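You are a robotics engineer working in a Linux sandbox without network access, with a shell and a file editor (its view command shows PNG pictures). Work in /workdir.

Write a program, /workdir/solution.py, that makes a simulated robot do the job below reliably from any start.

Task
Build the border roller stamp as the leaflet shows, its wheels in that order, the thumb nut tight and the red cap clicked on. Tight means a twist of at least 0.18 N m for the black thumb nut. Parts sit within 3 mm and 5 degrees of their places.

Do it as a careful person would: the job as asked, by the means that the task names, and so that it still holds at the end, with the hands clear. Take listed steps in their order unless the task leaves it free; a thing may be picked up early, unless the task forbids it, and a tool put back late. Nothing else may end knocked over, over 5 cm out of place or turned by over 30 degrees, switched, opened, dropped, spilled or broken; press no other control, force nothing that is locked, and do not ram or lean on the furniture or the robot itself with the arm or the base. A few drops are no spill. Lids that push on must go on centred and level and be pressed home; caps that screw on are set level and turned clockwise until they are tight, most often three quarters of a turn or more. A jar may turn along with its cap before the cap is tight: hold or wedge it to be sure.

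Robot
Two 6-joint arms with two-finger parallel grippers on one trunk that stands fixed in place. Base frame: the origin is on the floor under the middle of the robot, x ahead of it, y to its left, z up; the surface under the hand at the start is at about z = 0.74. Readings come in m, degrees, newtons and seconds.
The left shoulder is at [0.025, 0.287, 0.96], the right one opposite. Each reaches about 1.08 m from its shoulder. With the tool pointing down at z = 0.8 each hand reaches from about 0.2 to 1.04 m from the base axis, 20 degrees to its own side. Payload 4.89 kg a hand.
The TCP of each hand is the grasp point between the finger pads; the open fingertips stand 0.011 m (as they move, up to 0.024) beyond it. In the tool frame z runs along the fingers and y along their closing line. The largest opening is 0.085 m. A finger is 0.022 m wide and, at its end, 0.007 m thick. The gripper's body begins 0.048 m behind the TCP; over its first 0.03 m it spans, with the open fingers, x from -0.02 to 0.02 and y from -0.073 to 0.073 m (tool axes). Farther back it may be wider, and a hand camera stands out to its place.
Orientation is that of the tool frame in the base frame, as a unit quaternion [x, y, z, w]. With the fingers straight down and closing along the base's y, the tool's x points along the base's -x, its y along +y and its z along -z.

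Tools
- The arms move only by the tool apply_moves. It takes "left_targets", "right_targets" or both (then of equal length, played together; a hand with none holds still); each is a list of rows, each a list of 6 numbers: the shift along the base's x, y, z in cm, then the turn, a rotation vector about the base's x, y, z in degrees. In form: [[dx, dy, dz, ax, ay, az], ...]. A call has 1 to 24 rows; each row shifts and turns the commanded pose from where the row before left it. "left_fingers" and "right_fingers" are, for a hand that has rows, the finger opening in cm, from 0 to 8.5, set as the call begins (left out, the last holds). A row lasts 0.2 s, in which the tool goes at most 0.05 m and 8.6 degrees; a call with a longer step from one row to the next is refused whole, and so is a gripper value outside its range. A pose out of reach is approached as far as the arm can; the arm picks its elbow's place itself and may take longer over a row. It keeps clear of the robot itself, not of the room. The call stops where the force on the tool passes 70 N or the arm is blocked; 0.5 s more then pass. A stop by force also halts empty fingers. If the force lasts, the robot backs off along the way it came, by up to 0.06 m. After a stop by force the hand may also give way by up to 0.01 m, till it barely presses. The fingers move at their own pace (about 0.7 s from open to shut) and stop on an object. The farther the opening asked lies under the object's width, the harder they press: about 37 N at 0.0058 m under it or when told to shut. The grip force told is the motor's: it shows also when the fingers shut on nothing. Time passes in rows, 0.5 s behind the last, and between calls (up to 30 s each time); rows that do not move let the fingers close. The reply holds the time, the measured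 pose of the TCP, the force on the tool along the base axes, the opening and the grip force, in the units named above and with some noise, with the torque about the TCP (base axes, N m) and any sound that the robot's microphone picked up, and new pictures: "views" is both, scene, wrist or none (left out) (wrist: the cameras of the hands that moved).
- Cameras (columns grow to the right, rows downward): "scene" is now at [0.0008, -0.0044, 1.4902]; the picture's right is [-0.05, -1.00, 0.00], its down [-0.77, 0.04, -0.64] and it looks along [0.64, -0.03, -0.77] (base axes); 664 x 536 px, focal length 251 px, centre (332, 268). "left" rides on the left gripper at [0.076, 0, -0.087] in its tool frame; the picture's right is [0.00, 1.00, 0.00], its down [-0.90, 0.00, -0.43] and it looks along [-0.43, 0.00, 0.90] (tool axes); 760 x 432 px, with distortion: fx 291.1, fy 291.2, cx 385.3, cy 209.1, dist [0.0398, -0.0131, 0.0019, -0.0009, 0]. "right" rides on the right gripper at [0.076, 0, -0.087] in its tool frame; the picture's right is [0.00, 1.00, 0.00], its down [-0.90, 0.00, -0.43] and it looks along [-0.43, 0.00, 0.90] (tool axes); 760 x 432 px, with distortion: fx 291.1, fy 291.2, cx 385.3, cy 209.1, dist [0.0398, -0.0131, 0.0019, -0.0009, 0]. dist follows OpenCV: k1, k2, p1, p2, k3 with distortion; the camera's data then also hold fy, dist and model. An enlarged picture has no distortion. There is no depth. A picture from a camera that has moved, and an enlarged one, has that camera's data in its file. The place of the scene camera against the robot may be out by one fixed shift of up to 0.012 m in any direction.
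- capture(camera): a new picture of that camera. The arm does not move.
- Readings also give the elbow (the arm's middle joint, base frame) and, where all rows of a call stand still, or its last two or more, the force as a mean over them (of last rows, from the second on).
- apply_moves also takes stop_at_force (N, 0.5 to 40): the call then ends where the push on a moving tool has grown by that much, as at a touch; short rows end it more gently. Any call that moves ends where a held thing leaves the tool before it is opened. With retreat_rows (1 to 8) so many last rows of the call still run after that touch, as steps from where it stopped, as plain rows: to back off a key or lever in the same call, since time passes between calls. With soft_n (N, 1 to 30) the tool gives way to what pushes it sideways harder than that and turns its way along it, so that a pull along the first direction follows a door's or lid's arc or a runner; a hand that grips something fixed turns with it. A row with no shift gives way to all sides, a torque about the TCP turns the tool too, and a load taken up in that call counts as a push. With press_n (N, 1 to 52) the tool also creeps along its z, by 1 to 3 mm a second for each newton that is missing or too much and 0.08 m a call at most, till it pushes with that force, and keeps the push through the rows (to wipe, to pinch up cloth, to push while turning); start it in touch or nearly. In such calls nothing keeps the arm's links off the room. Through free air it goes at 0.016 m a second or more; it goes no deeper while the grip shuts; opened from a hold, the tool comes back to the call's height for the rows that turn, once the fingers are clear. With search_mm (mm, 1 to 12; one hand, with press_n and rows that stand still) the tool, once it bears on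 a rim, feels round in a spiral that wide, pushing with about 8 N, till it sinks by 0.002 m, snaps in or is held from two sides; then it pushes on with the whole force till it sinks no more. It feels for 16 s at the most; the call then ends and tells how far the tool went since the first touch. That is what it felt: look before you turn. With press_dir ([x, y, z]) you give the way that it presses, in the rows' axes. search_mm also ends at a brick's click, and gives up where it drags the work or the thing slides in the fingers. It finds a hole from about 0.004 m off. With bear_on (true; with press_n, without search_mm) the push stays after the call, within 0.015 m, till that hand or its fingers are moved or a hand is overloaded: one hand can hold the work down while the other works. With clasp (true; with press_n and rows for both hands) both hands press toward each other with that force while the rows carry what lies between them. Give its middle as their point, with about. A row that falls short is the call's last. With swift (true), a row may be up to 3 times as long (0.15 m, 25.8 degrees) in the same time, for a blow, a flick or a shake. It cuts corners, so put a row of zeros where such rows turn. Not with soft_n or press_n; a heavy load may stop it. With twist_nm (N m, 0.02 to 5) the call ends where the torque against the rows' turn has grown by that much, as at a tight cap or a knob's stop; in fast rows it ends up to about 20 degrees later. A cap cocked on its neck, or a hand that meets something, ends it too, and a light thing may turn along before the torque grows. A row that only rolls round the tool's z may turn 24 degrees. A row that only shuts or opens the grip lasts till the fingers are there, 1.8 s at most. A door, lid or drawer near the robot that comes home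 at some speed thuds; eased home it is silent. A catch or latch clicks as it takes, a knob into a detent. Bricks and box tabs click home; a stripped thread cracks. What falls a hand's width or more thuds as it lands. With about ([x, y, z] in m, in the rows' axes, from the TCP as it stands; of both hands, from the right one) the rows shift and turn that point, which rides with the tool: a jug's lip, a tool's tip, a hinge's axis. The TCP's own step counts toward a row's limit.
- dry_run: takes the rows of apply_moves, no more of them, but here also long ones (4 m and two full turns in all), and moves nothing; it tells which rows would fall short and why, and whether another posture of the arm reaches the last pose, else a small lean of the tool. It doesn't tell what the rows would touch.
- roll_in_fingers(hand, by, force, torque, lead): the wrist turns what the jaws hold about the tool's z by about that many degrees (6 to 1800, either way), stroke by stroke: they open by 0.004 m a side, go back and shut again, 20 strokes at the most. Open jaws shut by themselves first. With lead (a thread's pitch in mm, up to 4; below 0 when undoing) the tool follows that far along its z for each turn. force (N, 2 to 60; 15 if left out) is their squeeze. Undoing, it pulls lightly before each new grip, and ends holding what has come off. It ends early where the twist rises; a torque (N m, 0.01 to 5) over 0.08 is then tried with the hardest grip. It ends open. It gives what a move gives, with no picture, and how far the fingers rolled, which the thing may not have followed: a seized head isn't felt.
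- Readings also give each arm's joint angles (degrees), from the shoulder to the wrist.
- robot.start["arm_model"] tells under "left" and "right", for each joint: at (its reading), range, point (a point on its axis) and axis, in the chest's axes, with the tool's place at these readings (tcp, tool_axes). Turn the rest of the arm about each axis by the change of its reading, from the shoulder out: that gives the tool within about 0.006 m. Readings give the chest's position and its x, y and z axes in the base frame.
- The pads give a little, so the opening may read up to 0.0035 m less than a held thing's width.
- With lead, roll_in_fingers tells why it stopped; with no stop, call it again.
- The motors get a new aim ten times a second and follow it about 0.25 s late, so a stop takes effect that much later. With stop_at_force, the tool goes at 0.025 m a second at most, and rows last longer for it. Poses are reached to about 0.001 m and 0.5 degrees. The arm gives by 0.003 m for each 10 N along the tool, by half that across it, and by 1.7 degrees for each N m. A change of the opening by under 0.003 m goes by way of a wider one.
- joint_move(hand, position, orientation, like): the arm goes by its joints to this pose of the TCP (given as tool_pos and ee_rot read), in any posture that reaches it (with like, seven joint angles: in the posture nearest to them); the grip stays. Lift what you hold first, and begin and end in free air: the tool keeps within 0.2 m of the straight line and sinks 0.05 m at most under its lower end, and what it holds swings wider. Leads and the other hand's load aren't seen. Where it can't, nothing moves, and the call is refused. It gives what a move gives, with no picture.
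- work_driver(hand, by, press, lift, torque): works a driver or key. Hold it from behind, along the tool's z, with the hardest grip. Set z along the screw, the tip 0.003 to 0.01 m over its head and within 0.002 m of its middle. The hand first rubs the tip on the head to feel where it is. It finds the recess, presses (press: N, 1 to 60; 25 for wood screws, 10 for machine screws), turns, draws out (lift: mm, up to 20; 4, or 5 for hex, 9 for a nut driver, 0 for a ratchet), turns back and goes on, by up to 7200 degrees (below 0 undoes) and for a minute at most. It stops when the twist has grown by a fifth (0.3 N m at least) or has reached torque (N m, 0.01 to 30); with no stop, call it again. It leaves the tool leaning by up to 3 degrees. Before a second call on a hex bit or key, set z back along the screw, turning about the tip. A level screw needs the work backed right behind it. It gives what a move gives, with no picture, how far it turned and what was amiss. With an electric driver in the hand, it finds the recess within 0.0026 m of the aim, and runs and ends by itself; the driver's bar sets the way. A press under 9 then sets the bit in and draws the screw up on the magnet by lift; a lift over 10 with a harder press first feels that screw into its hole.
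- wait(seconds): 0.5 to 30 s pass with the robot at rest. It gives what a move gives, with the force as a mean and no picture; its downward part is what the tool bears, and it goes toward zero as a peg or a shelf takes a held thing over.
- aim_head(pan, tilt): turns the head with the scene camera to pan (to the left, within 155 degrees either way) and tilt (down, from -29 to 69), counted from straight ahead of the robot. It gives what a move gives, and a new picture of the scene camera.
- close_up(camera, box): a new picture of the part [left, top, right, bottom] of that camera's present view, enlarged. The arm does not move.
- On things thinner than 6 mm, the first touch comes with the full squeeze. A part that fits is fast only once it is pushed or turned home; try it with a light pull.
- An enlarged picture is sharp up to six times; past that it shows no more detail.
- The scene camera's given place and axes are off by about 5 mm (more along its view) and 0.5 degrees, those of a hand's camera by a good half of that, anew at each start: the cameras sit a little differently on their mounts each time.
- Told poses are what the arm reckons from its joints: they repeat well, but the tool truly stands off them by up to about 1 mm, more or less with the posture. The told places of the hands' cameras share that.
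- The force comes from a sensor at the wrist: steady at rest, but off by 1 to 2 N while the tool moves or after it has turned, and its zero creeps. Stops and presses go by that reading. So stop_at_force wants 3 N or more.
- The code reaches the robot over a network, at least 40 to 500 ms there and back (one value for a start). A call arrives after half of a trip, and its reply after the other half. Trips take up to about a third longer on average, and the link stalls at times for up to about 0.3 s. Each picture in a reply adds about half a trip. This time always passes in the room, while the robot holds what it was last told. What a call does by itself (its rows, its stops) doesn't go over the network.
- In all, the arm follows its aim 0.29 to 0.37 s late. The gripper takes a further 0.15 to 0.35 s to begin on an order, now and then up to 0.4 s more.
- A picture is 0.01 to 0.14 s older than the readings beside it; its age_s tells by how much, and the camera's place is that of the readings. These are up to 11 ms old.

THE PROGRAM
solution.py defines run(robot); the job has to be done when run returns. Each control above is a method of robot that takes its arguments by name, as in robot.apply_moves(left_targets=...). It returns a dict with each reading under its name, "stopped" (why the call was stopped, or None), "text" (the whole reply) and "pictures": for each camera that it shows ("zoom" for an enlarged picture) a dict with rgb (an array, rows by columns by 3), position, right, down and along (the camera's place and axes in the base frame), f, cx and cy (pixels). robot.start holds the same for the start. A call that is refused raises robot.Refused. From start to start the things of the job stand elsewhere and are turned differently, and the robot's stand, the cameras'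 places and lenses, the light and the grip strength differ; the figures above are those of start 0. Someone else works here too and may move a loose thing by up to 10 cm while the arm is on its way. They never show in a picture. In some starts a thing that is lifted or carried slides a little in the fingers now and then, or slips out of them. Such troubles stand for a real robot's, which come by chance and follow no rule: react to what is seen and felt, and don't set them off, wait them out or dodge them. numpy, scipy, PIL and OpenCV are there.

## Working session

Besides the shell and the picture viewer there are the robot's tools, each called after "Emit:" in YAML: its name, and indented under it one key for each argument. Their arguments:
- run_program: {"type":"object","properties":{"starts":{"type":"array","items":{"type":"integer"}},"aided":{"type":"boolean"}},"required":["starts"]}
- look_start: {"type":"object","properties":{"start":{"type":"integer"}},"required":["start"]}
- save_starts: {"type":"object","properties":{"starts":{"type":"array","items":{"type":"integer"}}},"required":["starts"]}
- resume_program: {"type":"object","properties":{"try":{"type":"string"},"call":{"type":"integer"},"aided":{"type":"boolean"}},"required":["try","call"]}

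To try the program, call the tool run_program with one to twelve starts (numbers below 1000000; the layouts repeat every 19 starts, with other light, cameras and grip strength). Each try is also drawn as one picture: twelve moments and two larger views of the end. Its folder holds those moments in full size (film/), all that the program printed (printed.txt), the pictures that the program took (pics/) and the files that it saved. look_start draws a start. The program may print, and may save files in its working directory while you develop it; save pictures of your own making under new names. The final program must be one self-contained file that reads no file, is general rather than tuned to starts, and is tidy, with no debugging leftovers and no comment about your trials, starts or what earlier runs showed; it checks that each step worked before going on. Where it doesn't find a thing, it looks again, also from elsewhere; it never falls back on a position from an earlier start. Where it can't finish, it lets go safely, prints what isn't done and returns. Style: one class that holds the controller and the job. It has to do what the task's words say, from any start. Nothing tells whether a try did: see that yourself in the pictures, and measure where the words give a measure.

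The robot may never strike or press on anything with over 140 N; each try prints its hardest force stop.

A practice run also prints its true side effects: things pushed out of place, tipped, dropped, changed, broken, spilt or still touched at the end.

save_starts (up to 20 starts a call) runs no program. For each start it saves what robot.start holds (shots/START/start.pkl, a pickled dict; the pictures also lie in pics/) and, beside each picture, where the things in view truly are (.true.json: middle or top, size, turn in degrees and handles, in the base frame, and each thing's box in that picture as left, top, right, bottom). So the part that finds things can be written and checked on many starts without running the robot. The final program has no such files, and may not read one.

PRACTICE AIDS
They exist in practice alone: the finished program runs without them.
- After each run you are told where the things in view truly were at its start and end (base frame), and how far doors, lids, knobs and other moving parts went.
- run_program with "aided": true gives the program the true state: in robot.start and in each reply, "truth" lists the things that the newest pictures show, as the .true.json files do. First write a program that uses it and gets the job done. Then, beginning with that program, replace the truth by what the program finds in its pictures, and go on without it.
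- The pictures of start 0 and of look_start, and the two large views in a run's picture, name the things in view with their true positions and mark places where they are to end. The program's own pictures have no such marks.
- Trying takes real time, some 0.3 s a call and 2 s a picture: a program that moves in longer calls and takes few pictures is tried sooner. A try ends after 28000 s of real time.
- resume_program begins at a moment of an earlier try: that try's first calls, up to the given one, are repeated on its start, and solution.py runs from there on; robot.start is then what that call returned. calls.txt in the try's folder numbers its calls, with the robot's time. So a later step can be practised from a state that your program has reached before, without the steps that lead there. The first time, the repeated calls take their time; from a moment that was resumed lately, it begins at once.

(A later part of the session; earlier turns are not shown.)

```bash
cd /workdir && cat src/e_arm.py && sed -n 1,400p src/f_job.py
```

```text
# ---------------------------------------------------------------------------------- arm and gripper

def arm_of(start, hand):
    """The joints of an arm, in the base frame, as they stand at the start."""
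    model = start["arm_model"][hand]
    chest = pose_of(start["chest position"], np.transpose(start["chest axes"]))
    at, limits, points, axes = (np.array(model[key])[np.any(model["axis"], axis=1)]
                                for key in ("at", "range", "point", "axis"))
    tool = pose_of(model["tcp"], Rotation.from_matrix(np.transpose(model["tool_axes"])).as_matrix())
    return SimpleNamespace(at=at, limits=limits, points=carry(chest, points),
                           axes=axes @ chest[:3, :3].T, tool=chest @ tool)


def posture(arm, angles):
    """The tool's pose, the joints' points and axes, and points along the forearm and wrist."""
    move, points, axes = np.eye(4), [], []
    for point, axis, change in zip(arm.points, arm.axes, angles - arm.at):
        points.append(carry(move, point))
        axes.append(move[:3, :3] @ axis)
        move = turned_about(move, points[-1], turn(axes[-1], change))
    corners = np.array(points[2:5] + [points[4] + axes[4] * (axes[4] @ (points[5] - points[4])), points[5]])
    return SimpleNamespace(angles=angles, tool=move @ arm.tool, points=np.array(points), axes=np.array(axes),
                           links=np.linspace(corners[:-1], corners[1:], 6).reshape(-1, 3))


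def reaching(arm, tool):
    """The posture in which an arm easily reaches a pose of its tool, or None."""
    angles = arm.at
    for _ in range(20):
        now = posture(arm, angles)
        miss = np.r_[tool[:3, 3] - now.tool[:3, 3], np.radians(rotation_between(now.tool, tool))]
        if np.linalg.norm(miss) < 1e-4:
            within = (angles > arm.limits[:, 0]) & (angles < arm.limits[:, 1])
            return now if within.all() and abs(angles[2]) > 18 and 25 < abs(angles[4]) < 155 else None
        slopes = np.c_[np.cross(now.axes, now.tool[:3, 3] - now.points), now.axes].T
        change = np.degrees(np.linalg.lstsq(slopes, miss, rcond=1e-4)[0])
        angles = angles + change * min(1.0, 25 / max(np.abs(change[:5]).max(), abs(change[5]) / 4))
        angles[5] = (angles[5] + 180) % 360 - 180
    return None


def fingertip(gap):
    """How far the fingertips stand beyond the TCP at an opening."""
    return MM * np.interp(gap / MM, (0, 14, 28, 40, 50, 60, 70, 85),
                          (23.8, 24.4, 23.6, 22.5, 20.8, 18.9, 16.1, 10.8))


@functools.lru_cache(maxsize=None)
def gripper(gap_mm):
    """The solids and surface points of fingers, body, wrist and camera, in the tool's frame."""
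    tip, inner = fingertip(gap_mm * MM) / MM, gap_mm / 2
    fingers = [(0, side * (inner + thick / 2), half, thick / 2, 0.5, tip - back, tip - front, 0)
               for half, thick, back, front in ((11, 7, 19, 0), (11, 14, 38, 19), (20, 32, 72, 38))
               for side in (1, -1)]
    solids = MM * np.array(fingers + [(0, 0, 22, 75, 2, -100, -45, 0), (0, 0, 48, 48, 48, -300, -75, 0),
                                      (72, 0, 40, 30, 2, -130, -70, 0)])
    spacings = MM * np.array([3, 3, 6, 6, 8, 8, 4, 14, 9])
    return SimpleNamespace(solids=solids[:7], points=np.vstack(list(map(surface, solids, spacings))))


def gripper_points(tool, *gaps):
    return carry(tool, np.vstack([gripper(round(gap / MM)).points for gap in gaps]))


def grip_width(kind, yaw):
    return 2 * SOLIDS[kind][0, 2] if kind == "bridge" and yaw % 180 else GRIPS[kind][0]


def grip_pose(kind, yaw, pitch):
    """The tool's pose in the frame of a thing that it grips."""
    _, x, z, depth = GRIPS[kind]
    rotation = turn(UP, yaw) @ turn((0, 1, 0), pitch) @ FINGERS_DOWN
    return pose_of((x, 0, z), rotation) @ pose_of((0, 0, depth - fingertip(grip_width(kind, yaw))))


def between_fingers(thing, pose):
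    """A thing's pose in the tool's frame once the fingers have squared and centred it."""
    _, x, z, _ = GRIPS[thing.kind]
    closing, axis = np.array([0.0, 1.0, 0.0]), unit(pose[:3, 2] * (1, 0, 1))
    rotations = [np.c_[np.cross(closing, axis), closing, axis] @ turn(UP, yaw)
                 for yaw in ((0,) if thing.shape.is_round else (0, 90, 180, 270))]
    rotation = max(rotations, key=lambda rotation: rotation[:, 0] @ pose[:3, 0])
    return pose_of(carry(pose, (x, 0, z)) * (1, 0, 1) - rotation @ (x, 0, z), rotation)


def rows_along(path, stride=0.049, twist=8.4):
    """Rows for apply_moves that lead through poses, in steps of at most that length and angle."""
    rows = []
    for a, b in zip(path, path[1:]):
        shift, rotation = b[:3, 3] - a[:3, 3], rotation_between(a, b)
        count = int(np.ceil(max(np.linalg.norm(shift) / stride, np.linalg.norm(rotation) / twist, 1)))
        rows += [np.r_[100 * shift, rotation] / count] * count
    return rows


def screw_rows(angle, pace):
    """Rows for apply_moves that turn clockwise and follow the nut's thread down."""
    return [(0, 0, -100 * THREAD_PITCH * pace / 360, 0, 0, -pace)] * round(angle / pace)


def cheapest(options, penalty):
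    """The option with the least sum of its own cost, its first item, and its penalty; or None."""
    best, least = None, np.inf
    for option in sorted(options, key=lambda option: option[0]):
        if option[0] >= least:
            break
        total = option[0] + penalty(*option[1:])
        if total < least:
            best, least = option[1:], total
    return best


# ---------------------------------------------------------------------------------- the job

class StampBuilder:
    """Moves the arms, keeps track of the things on the table and builds the stamp.

    One hand works at a time while the other is parked, except that both are needed for the nut.
    A step that goes wrong raises RuntimeError, and is then tried again from a fresh look.
    """

    def __init__(self, robot):
        self.robot = robot
        self.readings = dict(robot.start)
        self.arms = {hand: arm_of(robot.start, hand) for hand in HANDS}
        self.lenses = {camera: view_of(picture) for camera, picture in robot.start["pictures"].items()}
        self.mounts = {hand: inverse(self.tool(hand)) @ self.lenses[hand].told for hand in HANDS}
        self.corrections = {camera: np.eye(4) for camera in self.lenses}
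        self.hand = "right"
        self.board = self.leaflet = None
        self.frame = self.new_thing("frame", "wood")
        self.loose, self.mounted = [], []
        self.held = self.grip = None
        self.snapped = self.tight = False
        self.failures = 0

    @staticmethod
    def new_thing(kind, colour, level=0):
        name = f"{colour} {kind}" if colour in HUES else kind
        return SimpleNamespace(name=name, kind=kind, colour=colour, shape=shape_of(kind), pose=None,
                               width=GRIPS[kind][0], seat=SEATS.get(kind, 0) + level * WHEEL_PITCH * UP,
                               is_tall=kind in ("frame", "roller"), ruled_out=[], on_frame=False)

    # ------------------------------------------------------------------ what is where

    def tool(self, hand):
        return pose_of(self.readings[f"{hand}_tool_pos"],
                       Rotation.from_quat(self.readings[f"{hand}_ee_rot"]).as_matrix())

    def gap(self, hand):
        return self.readings[f"{hand}_finger_gap"]

    def lying(self, but=None):
        """The things on the table whose places are known."""
        return [thing for thing in [self.frame] + self.loose if thing is not but and thing.pose is not None]

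    def obstacles(self, but=None):
        if self.leaflet is None:
            return []
        return ([(self.board, SOLIDS[kind]) for kind in ("table", "walls", "board")]
                + [(self.leaflet, SOLIDS["round the leaflet"])]
                + [(thing.pose, thing.shape.solids) for thing in self.lying(but)])

    def off_board(self, points):
        """How far outside the board's outline some points are."""
        return outline_distance(SOLIDS["board"][0], carry(inverse(self.board), points)[..., :2])

    def spot_under(self, point):
        return np.r_[point[:2], TABLE_Z if self.off_board(np.r_[point[:2], 0]) > 0 else BOARD_Z]

    def swept_points(self, hand, tool, *gaps):
        """Points of a gripper and of what it holds."""
        points = gripper_points(tool, *gaps)
        if self.held and hand == self.hand:
            return np.vstack([points, carry(tool @ inverse(self.grip), self.held.shape.points)])
        return points

    def free_posture(self, hand, tool):
        """The arm's posture for a pose, if it is in reach and keeps the arm off the room."""
        found = reaching(self.arms[hand], tool) if tilt_of(tool) > 124 else None
        if found is None or found.links[:, 2].min() < TABLE_Z + 0.1:
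            return None
        if self.board is not None and clearance(found.links, [(self.board, SOLIDS["walls"])]) < 0.06:
            return None
        return found

    def can_lower_to(self, hand, tool):
        return all(self.free_posture(hand, shifted(tool, z * UP)) for z in (0, 0.13))

    def crowding(self, hand, tool, points, obstacles):
        """A penalty for how near the points come to obstacles; infinite if the pose can't be taken."""
        room = clearance(points, obstacles)
        if room < 2 * MM or not self.can_lower_to(hand, tool):
            return np.inf
        return 2 * max(0.0, 7 - room / MM)

    # ------------------------------------------------------------------ moving

    def command(self, hand, rows, gap=None, **options):
        """Plays rows with one hand; gives the reason if they were cut short."""
        rows = np.round(rows, 3).tolist()
        if gap is not None:
            options[f"{hand}_fingers"] = round(float(np.clip(100 * gap, 0, 8.5)), 2)
        for first in range(0, len(rows), 24):
            reply = self.robot.apply_moves(**{f"{hand}_targets": rows[first:first + 24]}, **options)
            self.readings.update(reply)
            self.snapped |= any(sound in str(reply.get("heard")) for sound in ("snap", "click"))
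            if self.held and ("left the tool" in str(reply["stopped"]) or not self.grips(self.held)):
                lost, self.held = self.held, None
                raise RuntimeError(f"the {lost.name} slipped out of the fingers")
            if reply["stopped"]:
                return reply["stopped"]
        return None

    def grips(self, thing, hand=None):
        hand = hand or self.hand
        return abs(self.gap(hand) - thing.width) < 4.5 * MM and self.readings[f"{hand}_grip_force"] > 5

    def move(self, hand, path, gap=None, tolerance=2.5 * MM, stride=0.049):
        """Goes through poses in free air, and corrects what the arm falls short of the last."""
        for _ in range(3):
            stopped = self.command(hand, rows_along([self.tool(hand), *path], stride) + STILL, gap)
            if stopped and (len(path) > 1 or "left the tool" not in stopped):
                raise RuntimeError(f"the {hand} arm was {stopped}")
            path, tool = path[-1:], self.tool(hand)
            miss = np.hypot(np.linalg.norm((tool - path[0])[:3, 3]), 0.6 * MM * spin_between(tool, path[0]))
            if miss < tolerance:
                return
        if miss > 3 * MM:
            raise RuntimeError(f"the {hand} arm does not get to its place")

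    def route(self, hand, start, goal, gaps, other_tool):
        """Poses that lead up, across and down to a goal, clear of all things and the other arm."""
        arm = self.arms[hand]
        ends = [reaching(arm, start), self.free_posture(hand, goal)]
        other = reaching(self.arms[OTHER[hand]], other_tool)
        if not all(ends):
            return None
        angles = np.linspace(ends[0].angles, ends[1].angles, 9)
        turning = sum(spin_between(posture(arm, a).tool, posture(arm, b).tool)
                      for a, b in zip(angles, angles[1:]))
        count = int(max(np.linalg.norm((goal - start)[:2, 3]) / 0.046, turning / 7.8)) + 2
        across = [pose_of(place, posture(arm, a).tool[:3, :3]) for place, a in zip(
            np.linspace(start[:3, 3], goal[:3, 3], count), np.linspace(angles[0], angles[-1], count))]
        clouds = [self.swept_points(hand, pose, *gaps) - 0.011 * UP for pose in across]
        obstacles = self.obstacles() + [(other_tool, SOLIDS["round a hand"])]
        for floor in BOARD_Z + np.arange(0.028 if self.held is self.frame else 0.108, 0.3, 0.02):
            lifts = [max(0.0, floor - cloud[:, 2].min()) * UP for cloud in clouds]
            if all(clearance(cloud + lift, obstacles) > 0.012 for cloud, lift in zip(clouds, lifts)):
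                path = list(map(shifted, across, lifts))
                postures = [self.free_posture(hand, pose) for pose in path[::-3]]
                if all(found and (not other or cdist(found.links, other.links).min() > 0.16)
                       for found in postures):
                    rising = path[:1] if lifts[0].any() else []
                    return rising + path + ([path[-1], goal] if lifts[-1].any() else [])
        return None

    def way_to(self, hand, goal, gap=None):
        gaps = [self.gap(hand)] + ([] if gap is None else [gap])
        return self.route(hand, self.tool(hand), goal, gaps, self.tool(OTHER[hand]))

    def travel(self, hand, goal, gap=None, tolerance=2.5 * MM):
        path = self.way_to(hand, goal, gap)
        if path is None:
            raise RuntimeError(f"the {hand} arm has no clear way")
        self.move(hand, path, gap, tolerance, stride=0.025 if self.held is self.frame else 0.049)

    def lower(self, hand, z, stride=5 * MM, force=6):
        """Goes straight down to a height unless it touches something; gives how far it is short of it."""
        tool = self.tool(hand)
        rows = rows_along([tool, shifted(tool, (z - tool[2, 3]) * UP)], stride)
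        self.command(hand, rows, stop_at_force=force)
        return self.tool(hand)[2, 3] - z

    def rise(self, hand):
        """Goes straight up till the gripper and what it holds are above everything on the table."""
        tool = self.tool(hand)
        lift = BOARD_Z + 0.12 - self.swept_points(hand, tool, self.gap(hand))[:, 2].min()
        if lift > 3 * MM:
            self.move(hand, [shifted(tool, lift * UP)], stride=0.02)

    def let_go(self, hand, gap):
        if hand == self.hand:
            self.held = None
        self.command(hand, STILL * 2, gap)

    @staticmethod
    def parked(hand):
        return pose_of((0.33, 0.33 * SIDE[hand], 1.1), FINGERS_DOWN)

    def park(self, hand):
        if np.linalg.norm((self.tool(hand) - self.parked(hand))[:3, 3]) > 0.01:
            self.travel(hand, self.parked(hand), tolerance=0.01)

    def change_to(self, hand):
        self.park(OTHER[hand])
        self.hand = hand

    # ------------------------------------------------------------------ looking

    def picture(self, camera, points=None, margin=0.0):
        """A new view from a camera, enlarged round some points if any are given."""
        if points is None:
            return view_of(self.robot.capture(camera=camera)["pictures"][camera], self.corrections[camera])
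        lens = self.lenses[camera]
        if camera in HANDS:
            lens.pose = self.tool(camera) @ self.mounts[camera] @ self.corrections[camera]
        size, pixels = np.array(lens.rgb.shape[1::-1]), project(lens, points)
        span = np.ptp(pixels, axis=0) + 2 * margin / pixel_size(lens, points.mean(0))
        half = size / 2 * np.clip((span / size).max(), 1 / 6, 0.95)
        middle = np.clip((pixels.min(0) + pixels.max(0)) / 2, half, size - half)
        reply = self.robot.close_up(camera=camera, box=np.r_[middle - half, middle + half].astype(int).tolist())
        return view_of(reply["pictures"]["zoom"], self.corrections[camera])

    def aimed_at(self, thing, view, camera):
        """A copy of a view in which the fingers and all other known things count as covers."""
        eye = view.pose[:3, 3]
        covers = [(self.leaflet, SOLIDS["leaflet"])]
        covers += [(other.pose, other.shape.solids) for other in self.lying(but=thing)]
        covers = [(shifted(pose, 0.012 * (eye - pose[:3, 3])), solids) for pose, solids in covers]
        if camera in HANDS:
            tool = view.told @ inverse(self.mounts[camera])
            covers.append((tool, gripper(round(self.gap(camera) / MM)).solids))
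            if self.held:
                covers.append((tool @ inverse(self.grip), self.held.shape.solids))
        return SimpleNamespace(**{**vars(view), "covers": covers})

    def look_at(self, thing, margin=0.012):
        points = carry(thing.pose, thing.shape.points)
        return self.aimed_at(thing, self.picture(self.hand, points, margin), self.hand)

    def note_pose(self, thing, pose, doubt=4.5 * MM):
        """Keeps a measured pose, set flat on the surface below it if it is nearly so."""
        if tilt_of(pose) < np.clip(np.degrees(2.5 * MM / max(thing.shape.size)), 1.2, 7):
            pose = levelled(pose, thing.shape.middle)
        points = carry(inverse(self.board) @ pose, thing.shape.points)
        outside = [outline_distance(solid, points[:, :2]) for solid in SOLIDS["board"]]
        levels = [solid[6] for solid, distances in zip(SOLIDS["board"], outside) if distances.min() < 3 * MM]
        levels += [0.0] if outside[0].max() > -3 * MM else []
        drop = min(np.array(levels) - points[:, 2].min(), key=abs)
        thing.pose = shifted(pose, drop * UP) if drop > -doubt else pose

    def refresh(self, thing, views, radius=0.02):
        """Measures a thing anew near its known place; tells whether it was found there."""
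        pose, support = fit(thing.shape, thing.pose, views, (5, 5, 5, 5, 5, 4), 3 * MM)
        if support * plausibility(thing, pose, views[0]) < 0.65:
            pose, support = search(thing, views, self.spot_under(middle_of(thing)), radius)
        if support > 0.55:
            self.note_pose(thing, pose)
        return support > 0.55

    def table_area(self):
        low, high = self.board[:2, 3] + np.array([(-0.385, -0.56), (0.3, 0.56)])
        return np.maximum(low, (0.26, -1.0)), high

    def scan(self, view, camera, low, high):
        """Looks through an area of a view for all things whose places aren't known, large ones first."""
        spots = {}
        for thing in sorted([self.frame] + self.loose, key=lambda thing: -max(thing.shape.size)):
            if thing.pose is not None or thing is self.held or thing.on_frame:
                continue
            aimed = self.aimed_at(thing, view, camera)
            if thing.name not in spots:
                spots[thing.name] = list(itertools.islice(likely_spots(thing, aimed, low, high), 10))
            best = None, 0.55
            for xy in list(spots[thing.name]):
                pose, support = search(thing, [aimed], self.spot_under(xy), 0.012)
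                doubts = sum(np.linalg.norm(xy - place[:2]) < 0.02 for place in thing.ruled_out)
                if support - 0.12 * doubts > best[1] and (low < xy).all() and (xy < high).all():
                    best = pose, support - 0.12 * doubts
                if best[1] > 0.78:
                    spots[thing.name] = [other for other in spots[thing.name] if other is not xy]
                    break
            if best[0] is not None:
                self.note_pose(thing, best[0], doubt=0.015)

    def survey(self):
        """Looks for the missing things with the head camera."""
        self.park(self.hand)
        low, high = self.table_area()
        size = (high - low) / (2, 3)
        corners = np.array(list(itertools.product((0, 1), repeat=2)))
        tiles = [self.picture("scene", with_z(low + (tile + corners) * size, BOARD_Z), 0.02)
                 for tile in itertools.product(range(2), range(3))]
        self.scan(top_view(tiles, low, high + (0.1, 0.0)), "scene", low, high)

    def seek(self, thing):
        """Finds a missing thing with the head camera, or else with the hands' cameras from above."""
        self.survey()
        for y, x in itertools.product((0.12, 0.33, -0.12, -0.33), (0.08, -0.2)):
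            if thing.pose is not None:
                return
            spot = carry(self.board, (x, y, 0))
            hand = "left" if spot[1] > 0 else "right"
            self.change_to(hand)
            path = self.way_to(hand, pose_of(spot + (-0.06, 0, 0.26), FINGERS_DOWN), 0.085)
            if path:
                self.move(hand, path, 0.085)
                low, high = np.clip([spot[:2] - 0.2, spot[:2] + 0.2], *self.table_area())
                self.scan(self.picture(hand), hand, low, high)
        if thing.pose is None:
            raise RuntimeError(f"the {thing.name} is nowhere to be seen")

    def read_leaflet(self):
        """Finds the board and the leaflet, and lists the parts in the leaflet's order."""
        for head in (None, (0, 50), (0, 40)):
            if head:
                self.robot.aim_head(pan=head[0], tilt=head[1])
            self.lenses["scene"] = self.picture("scene")
            board = find_board(top_view([self.lenses["scene"]], (0.3, -0.6), (1.1, 0.6)))
            if board is None:
                continue
            stand = list(itertools.product((0.17, 0.36), (-0.32, 0.32), (0.0, 0.28)))
            view = self.picture("scene", carry(board, stand))
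            leaflet = find_leaflet(view, board)
            order = None if leaflet is None else read_wheel_order(view, leaflet)
            if order:
                break
        else:
            raise RuntimeError("the leaflet could not be read")
        self.board, self.leaflet = board, leaflet
        for level, colour in enumerate(order):
            self.loose += [self.new_thing("wheel", colour, level), self.new_thing("spacer", "grey", level)]
        self.loose[-1:] = itertools.starmap(self.new_thing, (
            ("roller", "black"), ("bridge", "grey"), ("nut", "black"), ("cap", "red")))

    def calibrate(self, hand):
        """Finds how a hand's camera truly sits, by looking at one wheel from several sides."""
        self.change_to(hand)
        handy = self.spot_under((0.55, 0.12 * SIDE[hand]))
        wheels = [thing for thing in self.lying() if thing.kind == "wheel"]
        for wheel in sorted(wheels, key=lambda wheel: np.linalg.norm(middle_of(wheel) - handy)):
            told, sightings, place = [], [], middle_of(wheel)
            for yaw, pitch, *sight in CALIBRATION_VIEWS:
                rotation = turn(UP, yaw * SIDE[hand]) @ turn((0, 1, 0), pitch) @ FINGERS_DOWN
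                position = place - rotation @ carry(self.mounts[hand], sight)
                position[2] = max(position[2], BOARD_Z + 0.14)
                path = self.way_to(hand, pose_of(position, rotation))
                if path is None:
                    continue
                self.move(hand, path)
                radius = 0.018 if told else 0.04
                view = self.picture(hand, place[None], radius + 0.022)
                pose, support = search(wheel, [view], self.spot_under(place), radius)
                if support > 0.68:
                    pose = fit(wheel.shape, pose, [view], (20, 20, 1, 9, 9, 9))[0]
                    told.append(view.told)
                    sightings.append(carry(inverse(view.told) @ pose, wheel.shape.size[2] * UP))
                    place = place if len(told) > 1 else carry(pose, wheel.shape.middle)
            if len(told) >= 5:
                correction, miss = camera_correction(told, sightings)
                if miss < 0.9 * MM:
                    self.corrections[hand] = correction
                    return
        raise RuntimeError(f"the {hand} camera could not be calibrated")

    def align_head(self):
        """Measures the board with a hand's camera, and corrects what the head camera has told."""
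        self.travel(self.hand, pose_of(carry(self.board, (-0.1, 0.05 * SIDE[self.hand], 0.28)), FINGERS_DOWN))
        board, support = fit(shape_of("board"), self.board, [self.picture(self.hand)],
                             (0.01, 0.01, 2, 20, 20, 0.01), 25 * MM)
        if support > 0.5:
            fix, head = board @ inverse(self.board), self.lenses["scene"].told
            self.corrections["scene"] = inverse(head) @ fix @ head
            self.board, self.leaflet = board, fix @ self.leaflet
            for thing in self.lying():
                thing.pose = fix @ thing.pose

    def hover_over(self, thing):
        """Takes the working hand to where its camera has a free view of a thing from above."""
        hand, points = self.hand, carry(thing.pose, thing.shape.points)
        position = np.r_[middle_of(thing)[:2], max(BOARD_Z + 0.145, points[:, 2].max() + 0.08)]

        def cost(tool):
            eye = carry(tool, self.mounts[hand][:3, 3])
            unseen = sum(hidden(carry(inverse(other.pose), points), carry(inverse(other.pose), eye),
                                other.shape.solids, 5 * MM).mean() for other in self.lying(but=thing))
            return 900 * unseen + spin_between(self.tool(hand), tool)

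        tools = [pose_of(position + back * unit(self.parked(hand)[:3, 3] * (1, 0, 0) - position * (1, 1, 0)),
                         turn(UP, yaw) @ FINGERS_DOWN) for back in (0, 0.05) for yaw in range(0, 360, 15)]
        for tool in sorted(tools[:24], key=cost) + sorted(tools[24:], key=cost):
            path = self.way_to(hand, tool, thing.width + 0.014)
            if path:
                return self.move(hand, path, thing.width + 0.014)
        raise RuntimeError(f"the {hand} hand does not get over the {thing.name}")

    def locate(self, thing):
        """Measures a thing and its surroundings from above; gives the view of it."""
        self.hover_over(thing)
        view = self.look_at(thing, 0.02)
        pose, support = search(thing, [view], self.spot_under(middle_of(thing)), 0.02)
        if support < 0.6:
            thing.ruled_out.append(middle_of(thing))
            thing.pose = None
            raise RuntimeError(f"the {thing.name} is not where it was seen")
        self.note_pose(thing, pose)
        wide = self.picture(self.hand)
        self.board = fit(shape_of("board"), self.board, [self.aimed_at(None, wide, self.hand)],
                         (0.01, 0.01, 0.3, 2, 2, 0.01), 4 * MM)[0]
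        for other in self.lying(but=thing):
            points, aimed = carry(other.pose, other.shape.points), self.aimed_at(other, wide, self.hand)
            near = np.linalg.norm(points - middle_of(thing), axis=1).min() < (0.2 if other.is_tall else 0.07)
            missing = near and covered(aimed, points).mean() < 0.2 and not self.refresh(other, [aimed])
            if missing and other.is_tall:
                other.pose = None
                raise RuntimeError(f"the {other.name} is not where it was seen")
        return view

    # ------------------------------------------------------------------ picking and setting down
```

```bash
cd /workdir && sed -n 400,840p src/f_job.py
```

```text
    # ------------------------------------------------------------------ picking and setting down

    def plan_grasp(self, hand, thing):
        """The best pose in which a hand can take a thing, its width there and the opening; or None."""
        pose, depth, options = thing.pose, GRIPS[thing.kind][3], []
        if thing.shape.is_round:
            side = unit(np.cross(UP, pose[:3, 2])) if 1 < tilt_of(pose) < 179 else self.board[:3, 1]
            side = unit(side - pose[:3, 2] * (side @ pose[:3, 2]))
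            pose = pose_of(pose[:3, 3], np.c_[np.cross(side, pose[:3, 2]), side, pose[:3, 2]])
        yaws = range(0, 360, {"frame": 180, "bridge": 90}.get(thing.kind, 15))
        for yaw, pitch in itertools.product(yaws, range(-135, 136, 15)):
            tool, width = pose @ grip_pose(thing.kind, yaw, pitch), grip_width(thing.kind, yaw)
            lean, roll = 180 - tilt_of(tool), abs(90 - angle_between(tool[:3, 1], UP))
            if lean > 55 or roll > 22 or not self.can_lower_to(hand, tool):
                continue
            cost = (1.2 * abs(pitch) + 40 * (abs(pitch) > 50) + 0.01 * lean ** 2 + 0.3 * roll
                    + 0.02 * spin_between(self.tool(hand), tool) + 400 * width)
            for aside, shy, play in itertools.product((0, -4, 4, -7, 7), (0, 0.3, 0.6, 0.9), (14, 8)):
                options.append((cost + abs(aside) + 6 * shy + 12 * shy ** 2 + (14 - play) / 6,
                                tool @ pose_of((aside * MM, 0, -shy * depth)), width, width + play * MM))
        others, everything = self.obstacles(but=thing), self.obstacles()

        def penalty(tool, width, gap):
            if clearance(gripper_points(tool, width), others) < MM:
                return np.inf
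            return self.crowding(hand, tool, gripper_points(tool, gap), everything)

        return cheapest(options, penalty)

    def choose_hand(self, thing):
        """Changes to the hand nearer to a thing, unless it can't take it or has failed twice."""
        def distance(hand):
            away = np.linalg.norm((middle_of(thing) - self.arms[hand].points[0])[:2])
            return away + (hand == self.hand) * (1.0 if self.failures in (2, 5) else -0.15)

        hands = sorted(HANDS, key=distance)
        self.change_to(next((hand for hand in hands if self.plan_grasp(hand, thing)), hands[0]))

    def pick(self, thing):
        self.choose_hand(thing)
        hand, views = self.hand, [self.locate(thing)]
        for _ in range(3):
            plan = self.plan_grasp(hand, thing)
            if plan is None:
                thing.pose = None if self.failures > 1 else thing.pose
                raise RuntimeError(f"the fingers do not get at the {thing.name}")
            (tool, thing.width, gap), before = plan, thing.pose
            self.travel(hand, shifted(tool, 0.04 * UP), gap)
            views = [self.look_at(thing), views[-1]]
            if not self.refresh(thing, views) or fit(thing.shape, thing.pose, views[:1], (3,) * 6)[1] < 0.45:
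                raise RuntimeError(f"the {thing.name} has moved")
            shift = middle_of(thing) - carry(before, thing.shape.middle)
            if np.linalg.norm(shift) < 2 * MM and angle_between(before[:3, 2], thing.pose[:3, 2]) < 5:
                break
        tool = shifted(tool, shift)
        rows = rows_along([self.tool(hand), shifted(tool, 0.03 * UP), tool], 5 * MM)
        if self.command(hand, rows, stop_at_force=6):
            if self.tool(hand)[2, 3] > tool[2, 3] + 4 * MM:
                for other in self.lying(but=self.frame):
                    other.pose = None
                raise RuntimeError(f"something is in the way of the fingers at the {thing.name}")
            self.command(hand, [(0, 0, 0.15 + 100 * (fingertip(thing.width) - fingertip(gap)), 0, 0, 0)])
        self.command(hand, STILL * 2, 0.0)
        if not self.grips(thing):
            self.let_go(hand, gap)
            raise RuntimeError(f"the fingers missed the {thing.name}")
        self.held, in_hand, thing.pose = thing, inverse(self.tool(hand)) @ thing.pose, None
        self.grip = inverse(between_fingers(thing, in_hand))

    def measure_grip(self):
        """Sees how the held part really sits between the fingers."""
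        hand, shape, expected = self.hand, self.held.shape, inverse(self.grip)
        view = self.picture(hand, carry(self.tool(hand) @ expected, shape.points), 0.008)
        view.pose = self.mounts[hand] @ self.corrections[hand]
        view.covers = [(np.eye(4), gripper(round(self.gap(hand) / MM)).solids)]
        pose, support = fit(shape, expected, [view], (0.1, 0.1, 0.3, 3, 1, 0.7))
        pivot = carry(expected, (0, 0, GRIPS[shape.kind][2]))
        for pitch, x, z in itertools.product((0, -12, 12), (0, -5, 5), (0, -4, 4)):
            guess = shifted(turned_about(expected, pivot, turn((0, 1, 0), pitch)), (x * MM, 0, z * MM))
            slid, share = fit(shape, guess, [view], (2, 8, 0.5, 4, 1, 3))
            if share > support + 0.04:
                pose, support = slid, share
        if support < 0.45:
            raise RuntimeError(f"the {self.held.name} does not show between the fingers")
        self.grip = inverse(pose)

    def is_free_place(self, thing, pose, room):
        """Whether a thing would lie flat there, with that much room all round it."""
        points = carry(pose, thing.shape.points)
        outside = self.off_board(points)
        if outside.min() < 0.015 and outside.max() > -0.005:
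            return False
        others = [(other.pose, other.shape.solids) for other in self.lying(but=thing)]
        others.append((self.board, SOLIDS["board"][1:]))
        tall = [(other.pose, other.shape.solids) for other in self.lying(but=thing) if other.is_tall]
        return all(clearance(with_z(points[:, :2], z + 2 * MM), obstacles) > least
                   for z in (TABLE_Z, BOARD_Z) for obstacles, least in ((others, room), (tall, 2 * room)))

    def set_down(self):
        """Puts the held thing on a free place nearby: upright, if the grip allows it, else on its side."""
        hand, thing, now = self.hand, self.held, self.tool(self.hand)
        here, gap = carry(now @ inverse(self.grip), thing.shape.middle), thing.width + 0.012
        low, high = self.table_area()
        spots = level_grid(np.maximum(low + (0.1, 0.2), (0.42, -1.0)), high - 0.2, 0.025, 0.0).reshape(-1, 3)
        spots = [self.spot_under(spot) for spot in spots]
        options = []
        for yaw, tilt in itertools.product(range(0, 360, 15), (0, 90, -90) if thing.shape.is_round else (0,)):
            rotation = turn(UP, yaw) @ turn((0, 1, 0), tilt)
            pose = resting_pose(thing.shape, rotation, np.zeros(3))
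            if tilt_of(pose @ self.grip) > 125:
                cost = abs(tilt) + 0.1 * spin_between(now, pose @ self.grip)
                options += [(cost + 100 * np.linalg.norm((spot - here)[:2]), shifted(pose, spot))
                            for spot in spots]

        def release_pose(pose):
            tool, ground = pose @ self.grip, carry(pose, thing.shape.points)[:, 2].min()
            return shifted(tool, max(0.0, ground + 1.2 * MM - gripper_points(tool, thing.width)[:, 2].min()) * UP)

        def penalty(pose):
            if not self.is_free_place(thing, pose, 0.03 if thing is self.frame else 0.045):
                return np.inf
            tool = release_pose(pose)
            crowding = self.crowding(hand, tool, gripper_points(tool, gap), self.obstacles())
            return np.inf if crowding < np.inf and thing is self.frame and not self.suits_work(pose) else crowding

        plan = cheapest(options, penalty)
        if plan is None:
            raise RuntimeError(f"there is no place for the {thing.name}")
        tool = release_pose(*plan)
        self.travel(hand, shifted(tool, 0.025 * UP))
        if self.lower(hand, tool[2, 3], 2.5 * MM) > 8 * MM:
            for other in self.lying(but=self.frame):
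                other.pose = None
            raise RuntimeError(f"something lies where the {thing.name} was to go")
        self.let_go(hand, gap)
        thing.pose = plan[0]

    # ------------------------------------------------------------------ the frame's place

    def plan_hold(self, frame, turner):
        """The pose in which the other hand holds the handle while one turns the nut, or None."""
        holder = OTHER[turner]
        turning = frame @ pose_of(SEATS["nut"]) @ grip_pose("nut", 0, 0)
        gap = self.frame.width + 0.014
        lasting = self.obstacles()[:4] + [(thing.pose, thing.shape.solids) for thing in self.lying()
                                          if thing.kind == "cap"]
        for lean, side, x in itertools.product((30, 45, 20), (1, -1), (0.065, 0.045)):
            tool = frame @ pose_of((x, 0, 4 * MM)) @ grip_pose("frame", 90 - 90 * side, side * lean)
            if (self.crowding(holder, tool, gripper_points(tool, gap, self.frame.width), lasting) < np.inf
                    and self.route(holder, self.parked(holder), tool, [gap], turning)):
                return tool
        return None

    def suits_work(self, frame):
        """Whether the frame would stand firmly in that pose, where both hands can work on it."""
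        plate = SOLIDS["frame"][1]
        xy, normals = outline(plate, 5 * MM)
        outside = self.off_board(carry(frame, with_z(xy - 4 * MM * normals, 0.0))) > 0
        if tilt_of(frame) > 0.1 or frame[2, 3] > BOARD_Z + MM or outside.any() != outside.all():
            return False
        room = self.obstacles()[:4]
        for hand in HANDS:
            tools = [frame @ pose_of((0.02, 0, 0.09), turn(UP, yaw) @ FINGERS_DOWN) for yaw in (0, 180)]
            if not any(all(self.crowding(hand, pose, gripper_points(pose, 0.065), room) == 0
                           for pose in (tool @ pose_of((x, 0, 0)) for x in (-0.06, 0.025))) for tool in tools):
                return False
        return any(self.plan_hold(frame, hand) is not None for hand in HANDS)

    def prepare_frame(self):
        """Measures the frame, and moves it if it is tilted, overhangs or is hard to reach."""
        for _ in range(3):
            self.choose_hand(self.frame)
            self.locate(self.frame)
            if self.suits_work(self.frame.pose):
                return
            self.pick(self.frame)
            self.set_down()
        raise RuntimeError("the frame finds no good place")

    # ------------------------------------------------------------------ fitting the parts

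    def measure_frame(self, covers=()):
        """Measures the frame's axles from close by; gives the view of them."""
        frame = self.frame
        points = carry(frame.pose, frame.shape.points[frame.shape.points[:, 0] < NECK[0]])
        view = self.aimed_at(frame, self.picture(self.hand, points, 0.006), self.hand)
        view.covers += covers
        slack = (0.4, 0.4, 4, 5, 5, 2)
        pose, support = fit(frame.shape, frame.pose, [view], slack, 4 * MM)
        if support < 0.6 and self.refresh(frame, [view]):
            pose, support = fit(frame.shape, frame.pose, [view], slack)
        if support < 0.5 or tilt_of(pose) > 2:
            frame.pose = None
            raise RuntimeError("the frame has moved")
        self.note_pose(frame, levelled(pose, SEATS["bridge"]))
        return view

    def plan_fit(self, part):
        """The held part's pose on the frame at which the fingers can open: as low as the hand gets."""
        hand, obstacles, now = self.hand, self.obstacles(), self.tool(self.hand)
        lifts = [0, 1, 2, 3] + list(range(4, round(88 - part.seat[2] / MM), 4))
        options = []
        for yaw, lift in itertools.product(range(0, 360, 15 if part.shape.is_round else 180), lifts):
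            place = pose_of(part.seat + lift * MM * UP, turn(UP, yaw))
            tool = self.frame.pose @ place @ self.grip
            options.append((lift + 0.1 * abs((yaw + 90) % 180 - 90) + 0.02 * spin_between(now, tool), place, tool))

        def penalty(_, tool):
            if not self.free_posture(hand, shifted(self.lookout(tool), 0.04 * UP)):
                return np.inf
            return self.crowding(hand, tool, gripper_points(tool, part.width, part.width + 0.01), obstacles)

        straight = tilt_of(self.grip) > (172 if part.kind in ("nut", "cap") else 160)
        plan = cheapest(options, penalty) if straight else None
        if plan is None:
            raise RuntimeError(f"the {part.name} must be gripped anew")
        return plan[0]

    def lookout(self, tool):
        """A pose above and behind a pose at the frame, from which the camera sees the axles."""
        lift = self.frame.pose[2, 3] + 0.124 - self.swept_points(self.hand, tool, self.gap(self.hand))[:, 2].min()
        return shifted(tool, lift * UP - 0.032 * unit(tool[:3, 0] * (1, 1, 0)))

    def slide_on(self, part):
        """Lines the held part up over its axle and lowers it, feeling for the way where it catches."""
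        hand, place = self.hand, self.plan_fit(part)
        self.travel(hand, self.lookout(self.frame.pose @ place @ self.grip))
        expected = self.grip
        self.measure_grip()
        if spin_between(expected, self.grip) > 3 or np.linalg.norm((expected - self.grip)[:3, 3]) > 3 * MM:
            place = self.plan_fit(part)
            self.travel(hand, self.lookout(self.frame.pose @ place @ self.grip))
        self.measure_frame()
        goal = self.frame.pose @ place @ self.grip
        tip, past = ENTRIES[part.kind] - place[2, 3]
        over = shifted(goal, (self.tool(hand)[2, 3] - goal[2, 3]) * UP)
        self.move(hand, [over, over, shifted(goal, (tip + 4 * MM) * UP)], tolerance=0.7 * MM, stride=0.02)
        for searches in itertools.count():
            if self.lower(hand, goal[2, 3] + past, 1.5 * MM, 4) < 2.2 * MM:
                break
            if searches == 2:
                raise RuntimeError(f"the {part.name} does not go on")
            self.command(hand, STILL * 3, press_n=6, search_mm=3, press_dir=[0, 0, -1])
        if part.kind != "nut":
            self.lower(hand, goal[2, 3] + MM, force=4)

    def height_over_seat(self, part, expected):
        """How far above its seat a part sits; looks from more sides if that is more than expected."""
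        hand, start = self.hand, self.tool(self.hand)
        self.rise(hand)
        above = self.frame.pose @ pose_of(part.seat)
        tools = [self.lookout(above @ pose_of(rotation=turn(UP, yaw) @ FINGERS_DOWN)) for yaw in range(0, 360, 90)]
        height = None
        for tool in sorted(tools, key=lambda tool: spin_between(start, tool))[:3]:
            path = self.way_to(hand, tool)
            if path is None:
                continue
            self.move(hand, path)
            view = self.measure_frame([(self.frame.pose @ pose_of(part.seat), part.shape.solids)])
            view.covers[-1] = (self.frame.pose, self.frame.shape.solids)
            best = 0.5
            for z in np.arange(0, 0.11 - part.seat[2], 4 * MM):
                guess = self.frame.pose @ pose_of(part.seat + z * UP)
                pose, support = fit(part.shape, guess, [view], (2, 2, 1, 0.3, 0.3, 3), 1.5 * MM)
                support *= min(1.0, colour_share(part, pose, view) / 0.5)
                if support > best:
                    best, height = support + 0.05, z + (pose - guess)[2, 3]
            if height is not None and height < expected:
                break
        if height is None:
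            part.on_frame = False
            raise RuntimeError(f"the {part.name} is not on its axle")
        return height

    def press_down(self, part, height, force):
        """Pushes a part along its axle with the fingertips."""
        hand, gap = self.hand, 0.002 if part.kind == "cap" else 0.014
        top = part.seat + (height + part.shape.size[2] + fingertip(gap)) * UP
        tools = [self.frame.pose @ pose_of(top, turn(UP, yaw) @ FINGERS_DOWN) for yaw in (0, 180)]
        tool = min(tools, key=lambda tool: spin_between(self.tool(hand), tool))
        self.travel(hand, shifted(tool, max(0.135 - top[2], 6 * MM) * UP), gap, tolerance=MM)
        self.lower(hand, max(tool[2, 3] - height, self.frame.pose[2, 3] + 0.064), 2 * MM, 8)
        self.press(force)

    def press(self, force):
        """Bears down with a force for a moment, and eases off again."""
        self.command(self.hand, STILL * 8, press_n=force)
        self.command(self.hand, STILL * 6, press_n=1)

    # ------------------------------------------------------------------ the nut

    def round_nut(self, nut, lift=0.0):
        """The working hand's pose, upright and turned as it is, with the fingertips beside the nut."""
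        rotation = self.tool(self.hand)[:3, :3]
        place = nut.seat + (5.5 * MM + fingertip(nut.width) + lift) * UP
        return pose_of(carry(self.frame.pose, place), swing(rotation[:, 2], -UP) @ rotation)

    def take_nut(self, nut, angle, gap):
        """Opens the hand, turns it back far enough for a clockwise stroke, and shuts it on the nut."""
        hand = self.hand
        self.let_go(hand, nut.width + 0.01)
        back = max(0.0, angle + 10 - self.readings[f"{hand} joints allow a turn about the tool's z of"][0])
        count = int(back / 23) + 1
        self.command(hand, [(0, 0, 0, 0, 0, back / count)] * count)
        self.move(hand, [self.round_nut(nut)], tolerance=MM)
        self.command(hand, STILL * 2, gap)
        if abs(self.gap(hand) - nut.width) > 4.5 * MM:
            raise RuntimeError("the nut is not between the fingers")

    def resists(self, nut, angle):
        """Turns the nut slowly with the hardest grip; if it resists as a tight one does, a little more."""
        self.take_nut(nut, angle + 24, 0.0)
        stopped = self.command(self.hand, screw_rows(angle, 3), twist_nm=TIGHT_NM)
        if stopped:
            self.command(self.hand, screw_rows(20, 2) + screw_rows(2, 1))
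        return bool(stopped)

    def run_nut_down(self, nut, height):
        """Spins the nut down with a light grip, and tries whether it is tight once it may be."""
        for stroke in range(1, 11):
            self.take_nut(nut, 320, nut.width - 4 * MM)
            self.command(self.hand, [(0, 0, -0.12, 0, 0, 0)] + screw_rows(320, 20))
            if stroke * THREAD_PITCH > min(height, 6.5 * MM) and self.resists(nut, 72) and self.resists(nut, 30):
                self.tight = True
                return
        raise RuntimeError("the nut does not get tight")

    def tighten(self, nut):
        """Turns the nut with one hand while the other holds the handle."""
        plans = [(hand, self.plan_hold(self.frame.pose, hand)) for hand in (self.hand, OTHER[self.hand])]
        turner, hold = next((plan for plan in plans if plan[1] is not None), plans[0])
        if hold is None:
            self.prepare_frame()
            raise RuntimeError("the handle could not be held")
        holder, gap = OTHER[turner], self.frame.width + 0.014
        self.change_to(turner)
        height = self.height_over_seat(nut, 0.009)
        self.move(turner, [self.round_nut(nut, 0.026)], nut.width + 0.012, MM)
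        if self.lower(turner, self.round_nut(nut)[2, 3]) > 3 * MM:
            raise RuntimeError("the fingers do not get round the nut")
        try:
            self.travel(holder, shifted(hold, 0.03 * UP), gap, tolerance=1.5 * MM)
            self.lower(holder, hold[2, 3])
            self.command(turner, STILL * 2, 0.0)
            self.command(holder, STILL * 2, 0.0)
            if not self.grips(self.frame, holder):
                raise RuntimeError("the fingers missed the handle")
            self.run_nut_down(nut, height)
        finally:
            self.let_go(turner, nut.width + 0.012)
            self.let_go(holder, gap)
            self.park(holder)

    # ------------------------------------------------------------------ the steps

    def install(self, part):
        """Puts one part in its place on the frame, and checks that it sits there."""
        if not part.on_frame:
            self.snapped = False
            self.pick(part)
            self.slide_on(part)
            if part.kind == "cap":
                self.press(18)
            self.let_go(self.hand, part.width + 0.01)
            part.on_frame = True
        if part.kind == "nut" and not self.tight:
            self.tighten(part)
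        height = self.height_over_seat(part, HOME)
        if height > HOME and part.kind == "nut":
            self.tight = False
        elif height > HOME or (part.kind == "cap" and not self.snapped):
            self.press_down(part, height, 28 if part.kind == "cap" else 8)
            height = self.height_over_seat(part, HOME)
        if height > HOME or (part.kind == "cap" and not self.snapped and self.failures < 2):
            raise RuntimeError(f"the {part.name} is not home")
        self.mounted.append(self.loose.pop(0))
        self.frame.shape = shape_of("frame", self.mounted)

    def recover(self, thing):
        """Gets back to empty hands, with a thing and everything tall known to be in sight."""
        self.rise(self.hand)
        frame_lost = self.frame.pose is None and self.held is not self.frame
        needed = [other for other in [self.frame] + self.loose
                  if not other.on_frame and (other is thing or other.is_tall)]
        if self.held:
            if any(other.pose is None and other is not self.held for other in needed):
                self.survey()
            self.set_down()
        for other in needed:
            if other.pose is None:
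                self.seek(other)
        if thing is not self.frame and (frame_lost or self.failures == 4):
            self.prepare_frame()

    def keep_trying(self, step, thing):
        for self.failures in itertools.count():
            try:
                if self.failures or any(other.pose is None for other in [self.frame] + self.loose):
                    self.recover(thing)
                return step()
            except (RuntimeError, self.robot.Refused) as trouble:
                if self.failures == 9 or self.readings["time_s"] > PATIENCE_S:
                    raise
                print(f"Trying again: {trouble}.")

    def build(self):
        for hand in HANDS:
            self.park(hand)
        self.read_leaflet()
        self.survey()
        for hand in HANDS:
            self.calibrate(hand)
        self.align_head()
        self.keep_trying(self.prepare_frame, self.frame)
        for part in list(self.loose):
            self.keep_trying(functools.partial(self.install, part), part)

    def withdraw(self):
        """Sets down what is still held, and takes both hands away from the table."""
        steps = [lambda: self.rise(self.hand), lambda: self.held and self.set_down()]
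        for step in steps + [functools.partial(self.park, hand) for hand in (OTHER[self.hand], self.hand)]:
            try:
                step()
            except (RuntimeError, self.robot.Refused) as trouble:
                print(f"While withdrawing: {trouble}.")

    def run(self):
        try:
            self.build()
            print("The stamp is built: the thumb nut is tight and the cap has clicked on.")
        except (RuntimeError, self.robot.Refused) as trouble:
            missing = ", ".join(part.name for part in self.loose) or "everything"
            print(f"Stopped, as {trouble}. Not fitted: {missing}.")
        self.withdraw()


def run(robot):
    StampBuilder(robot).run()
```

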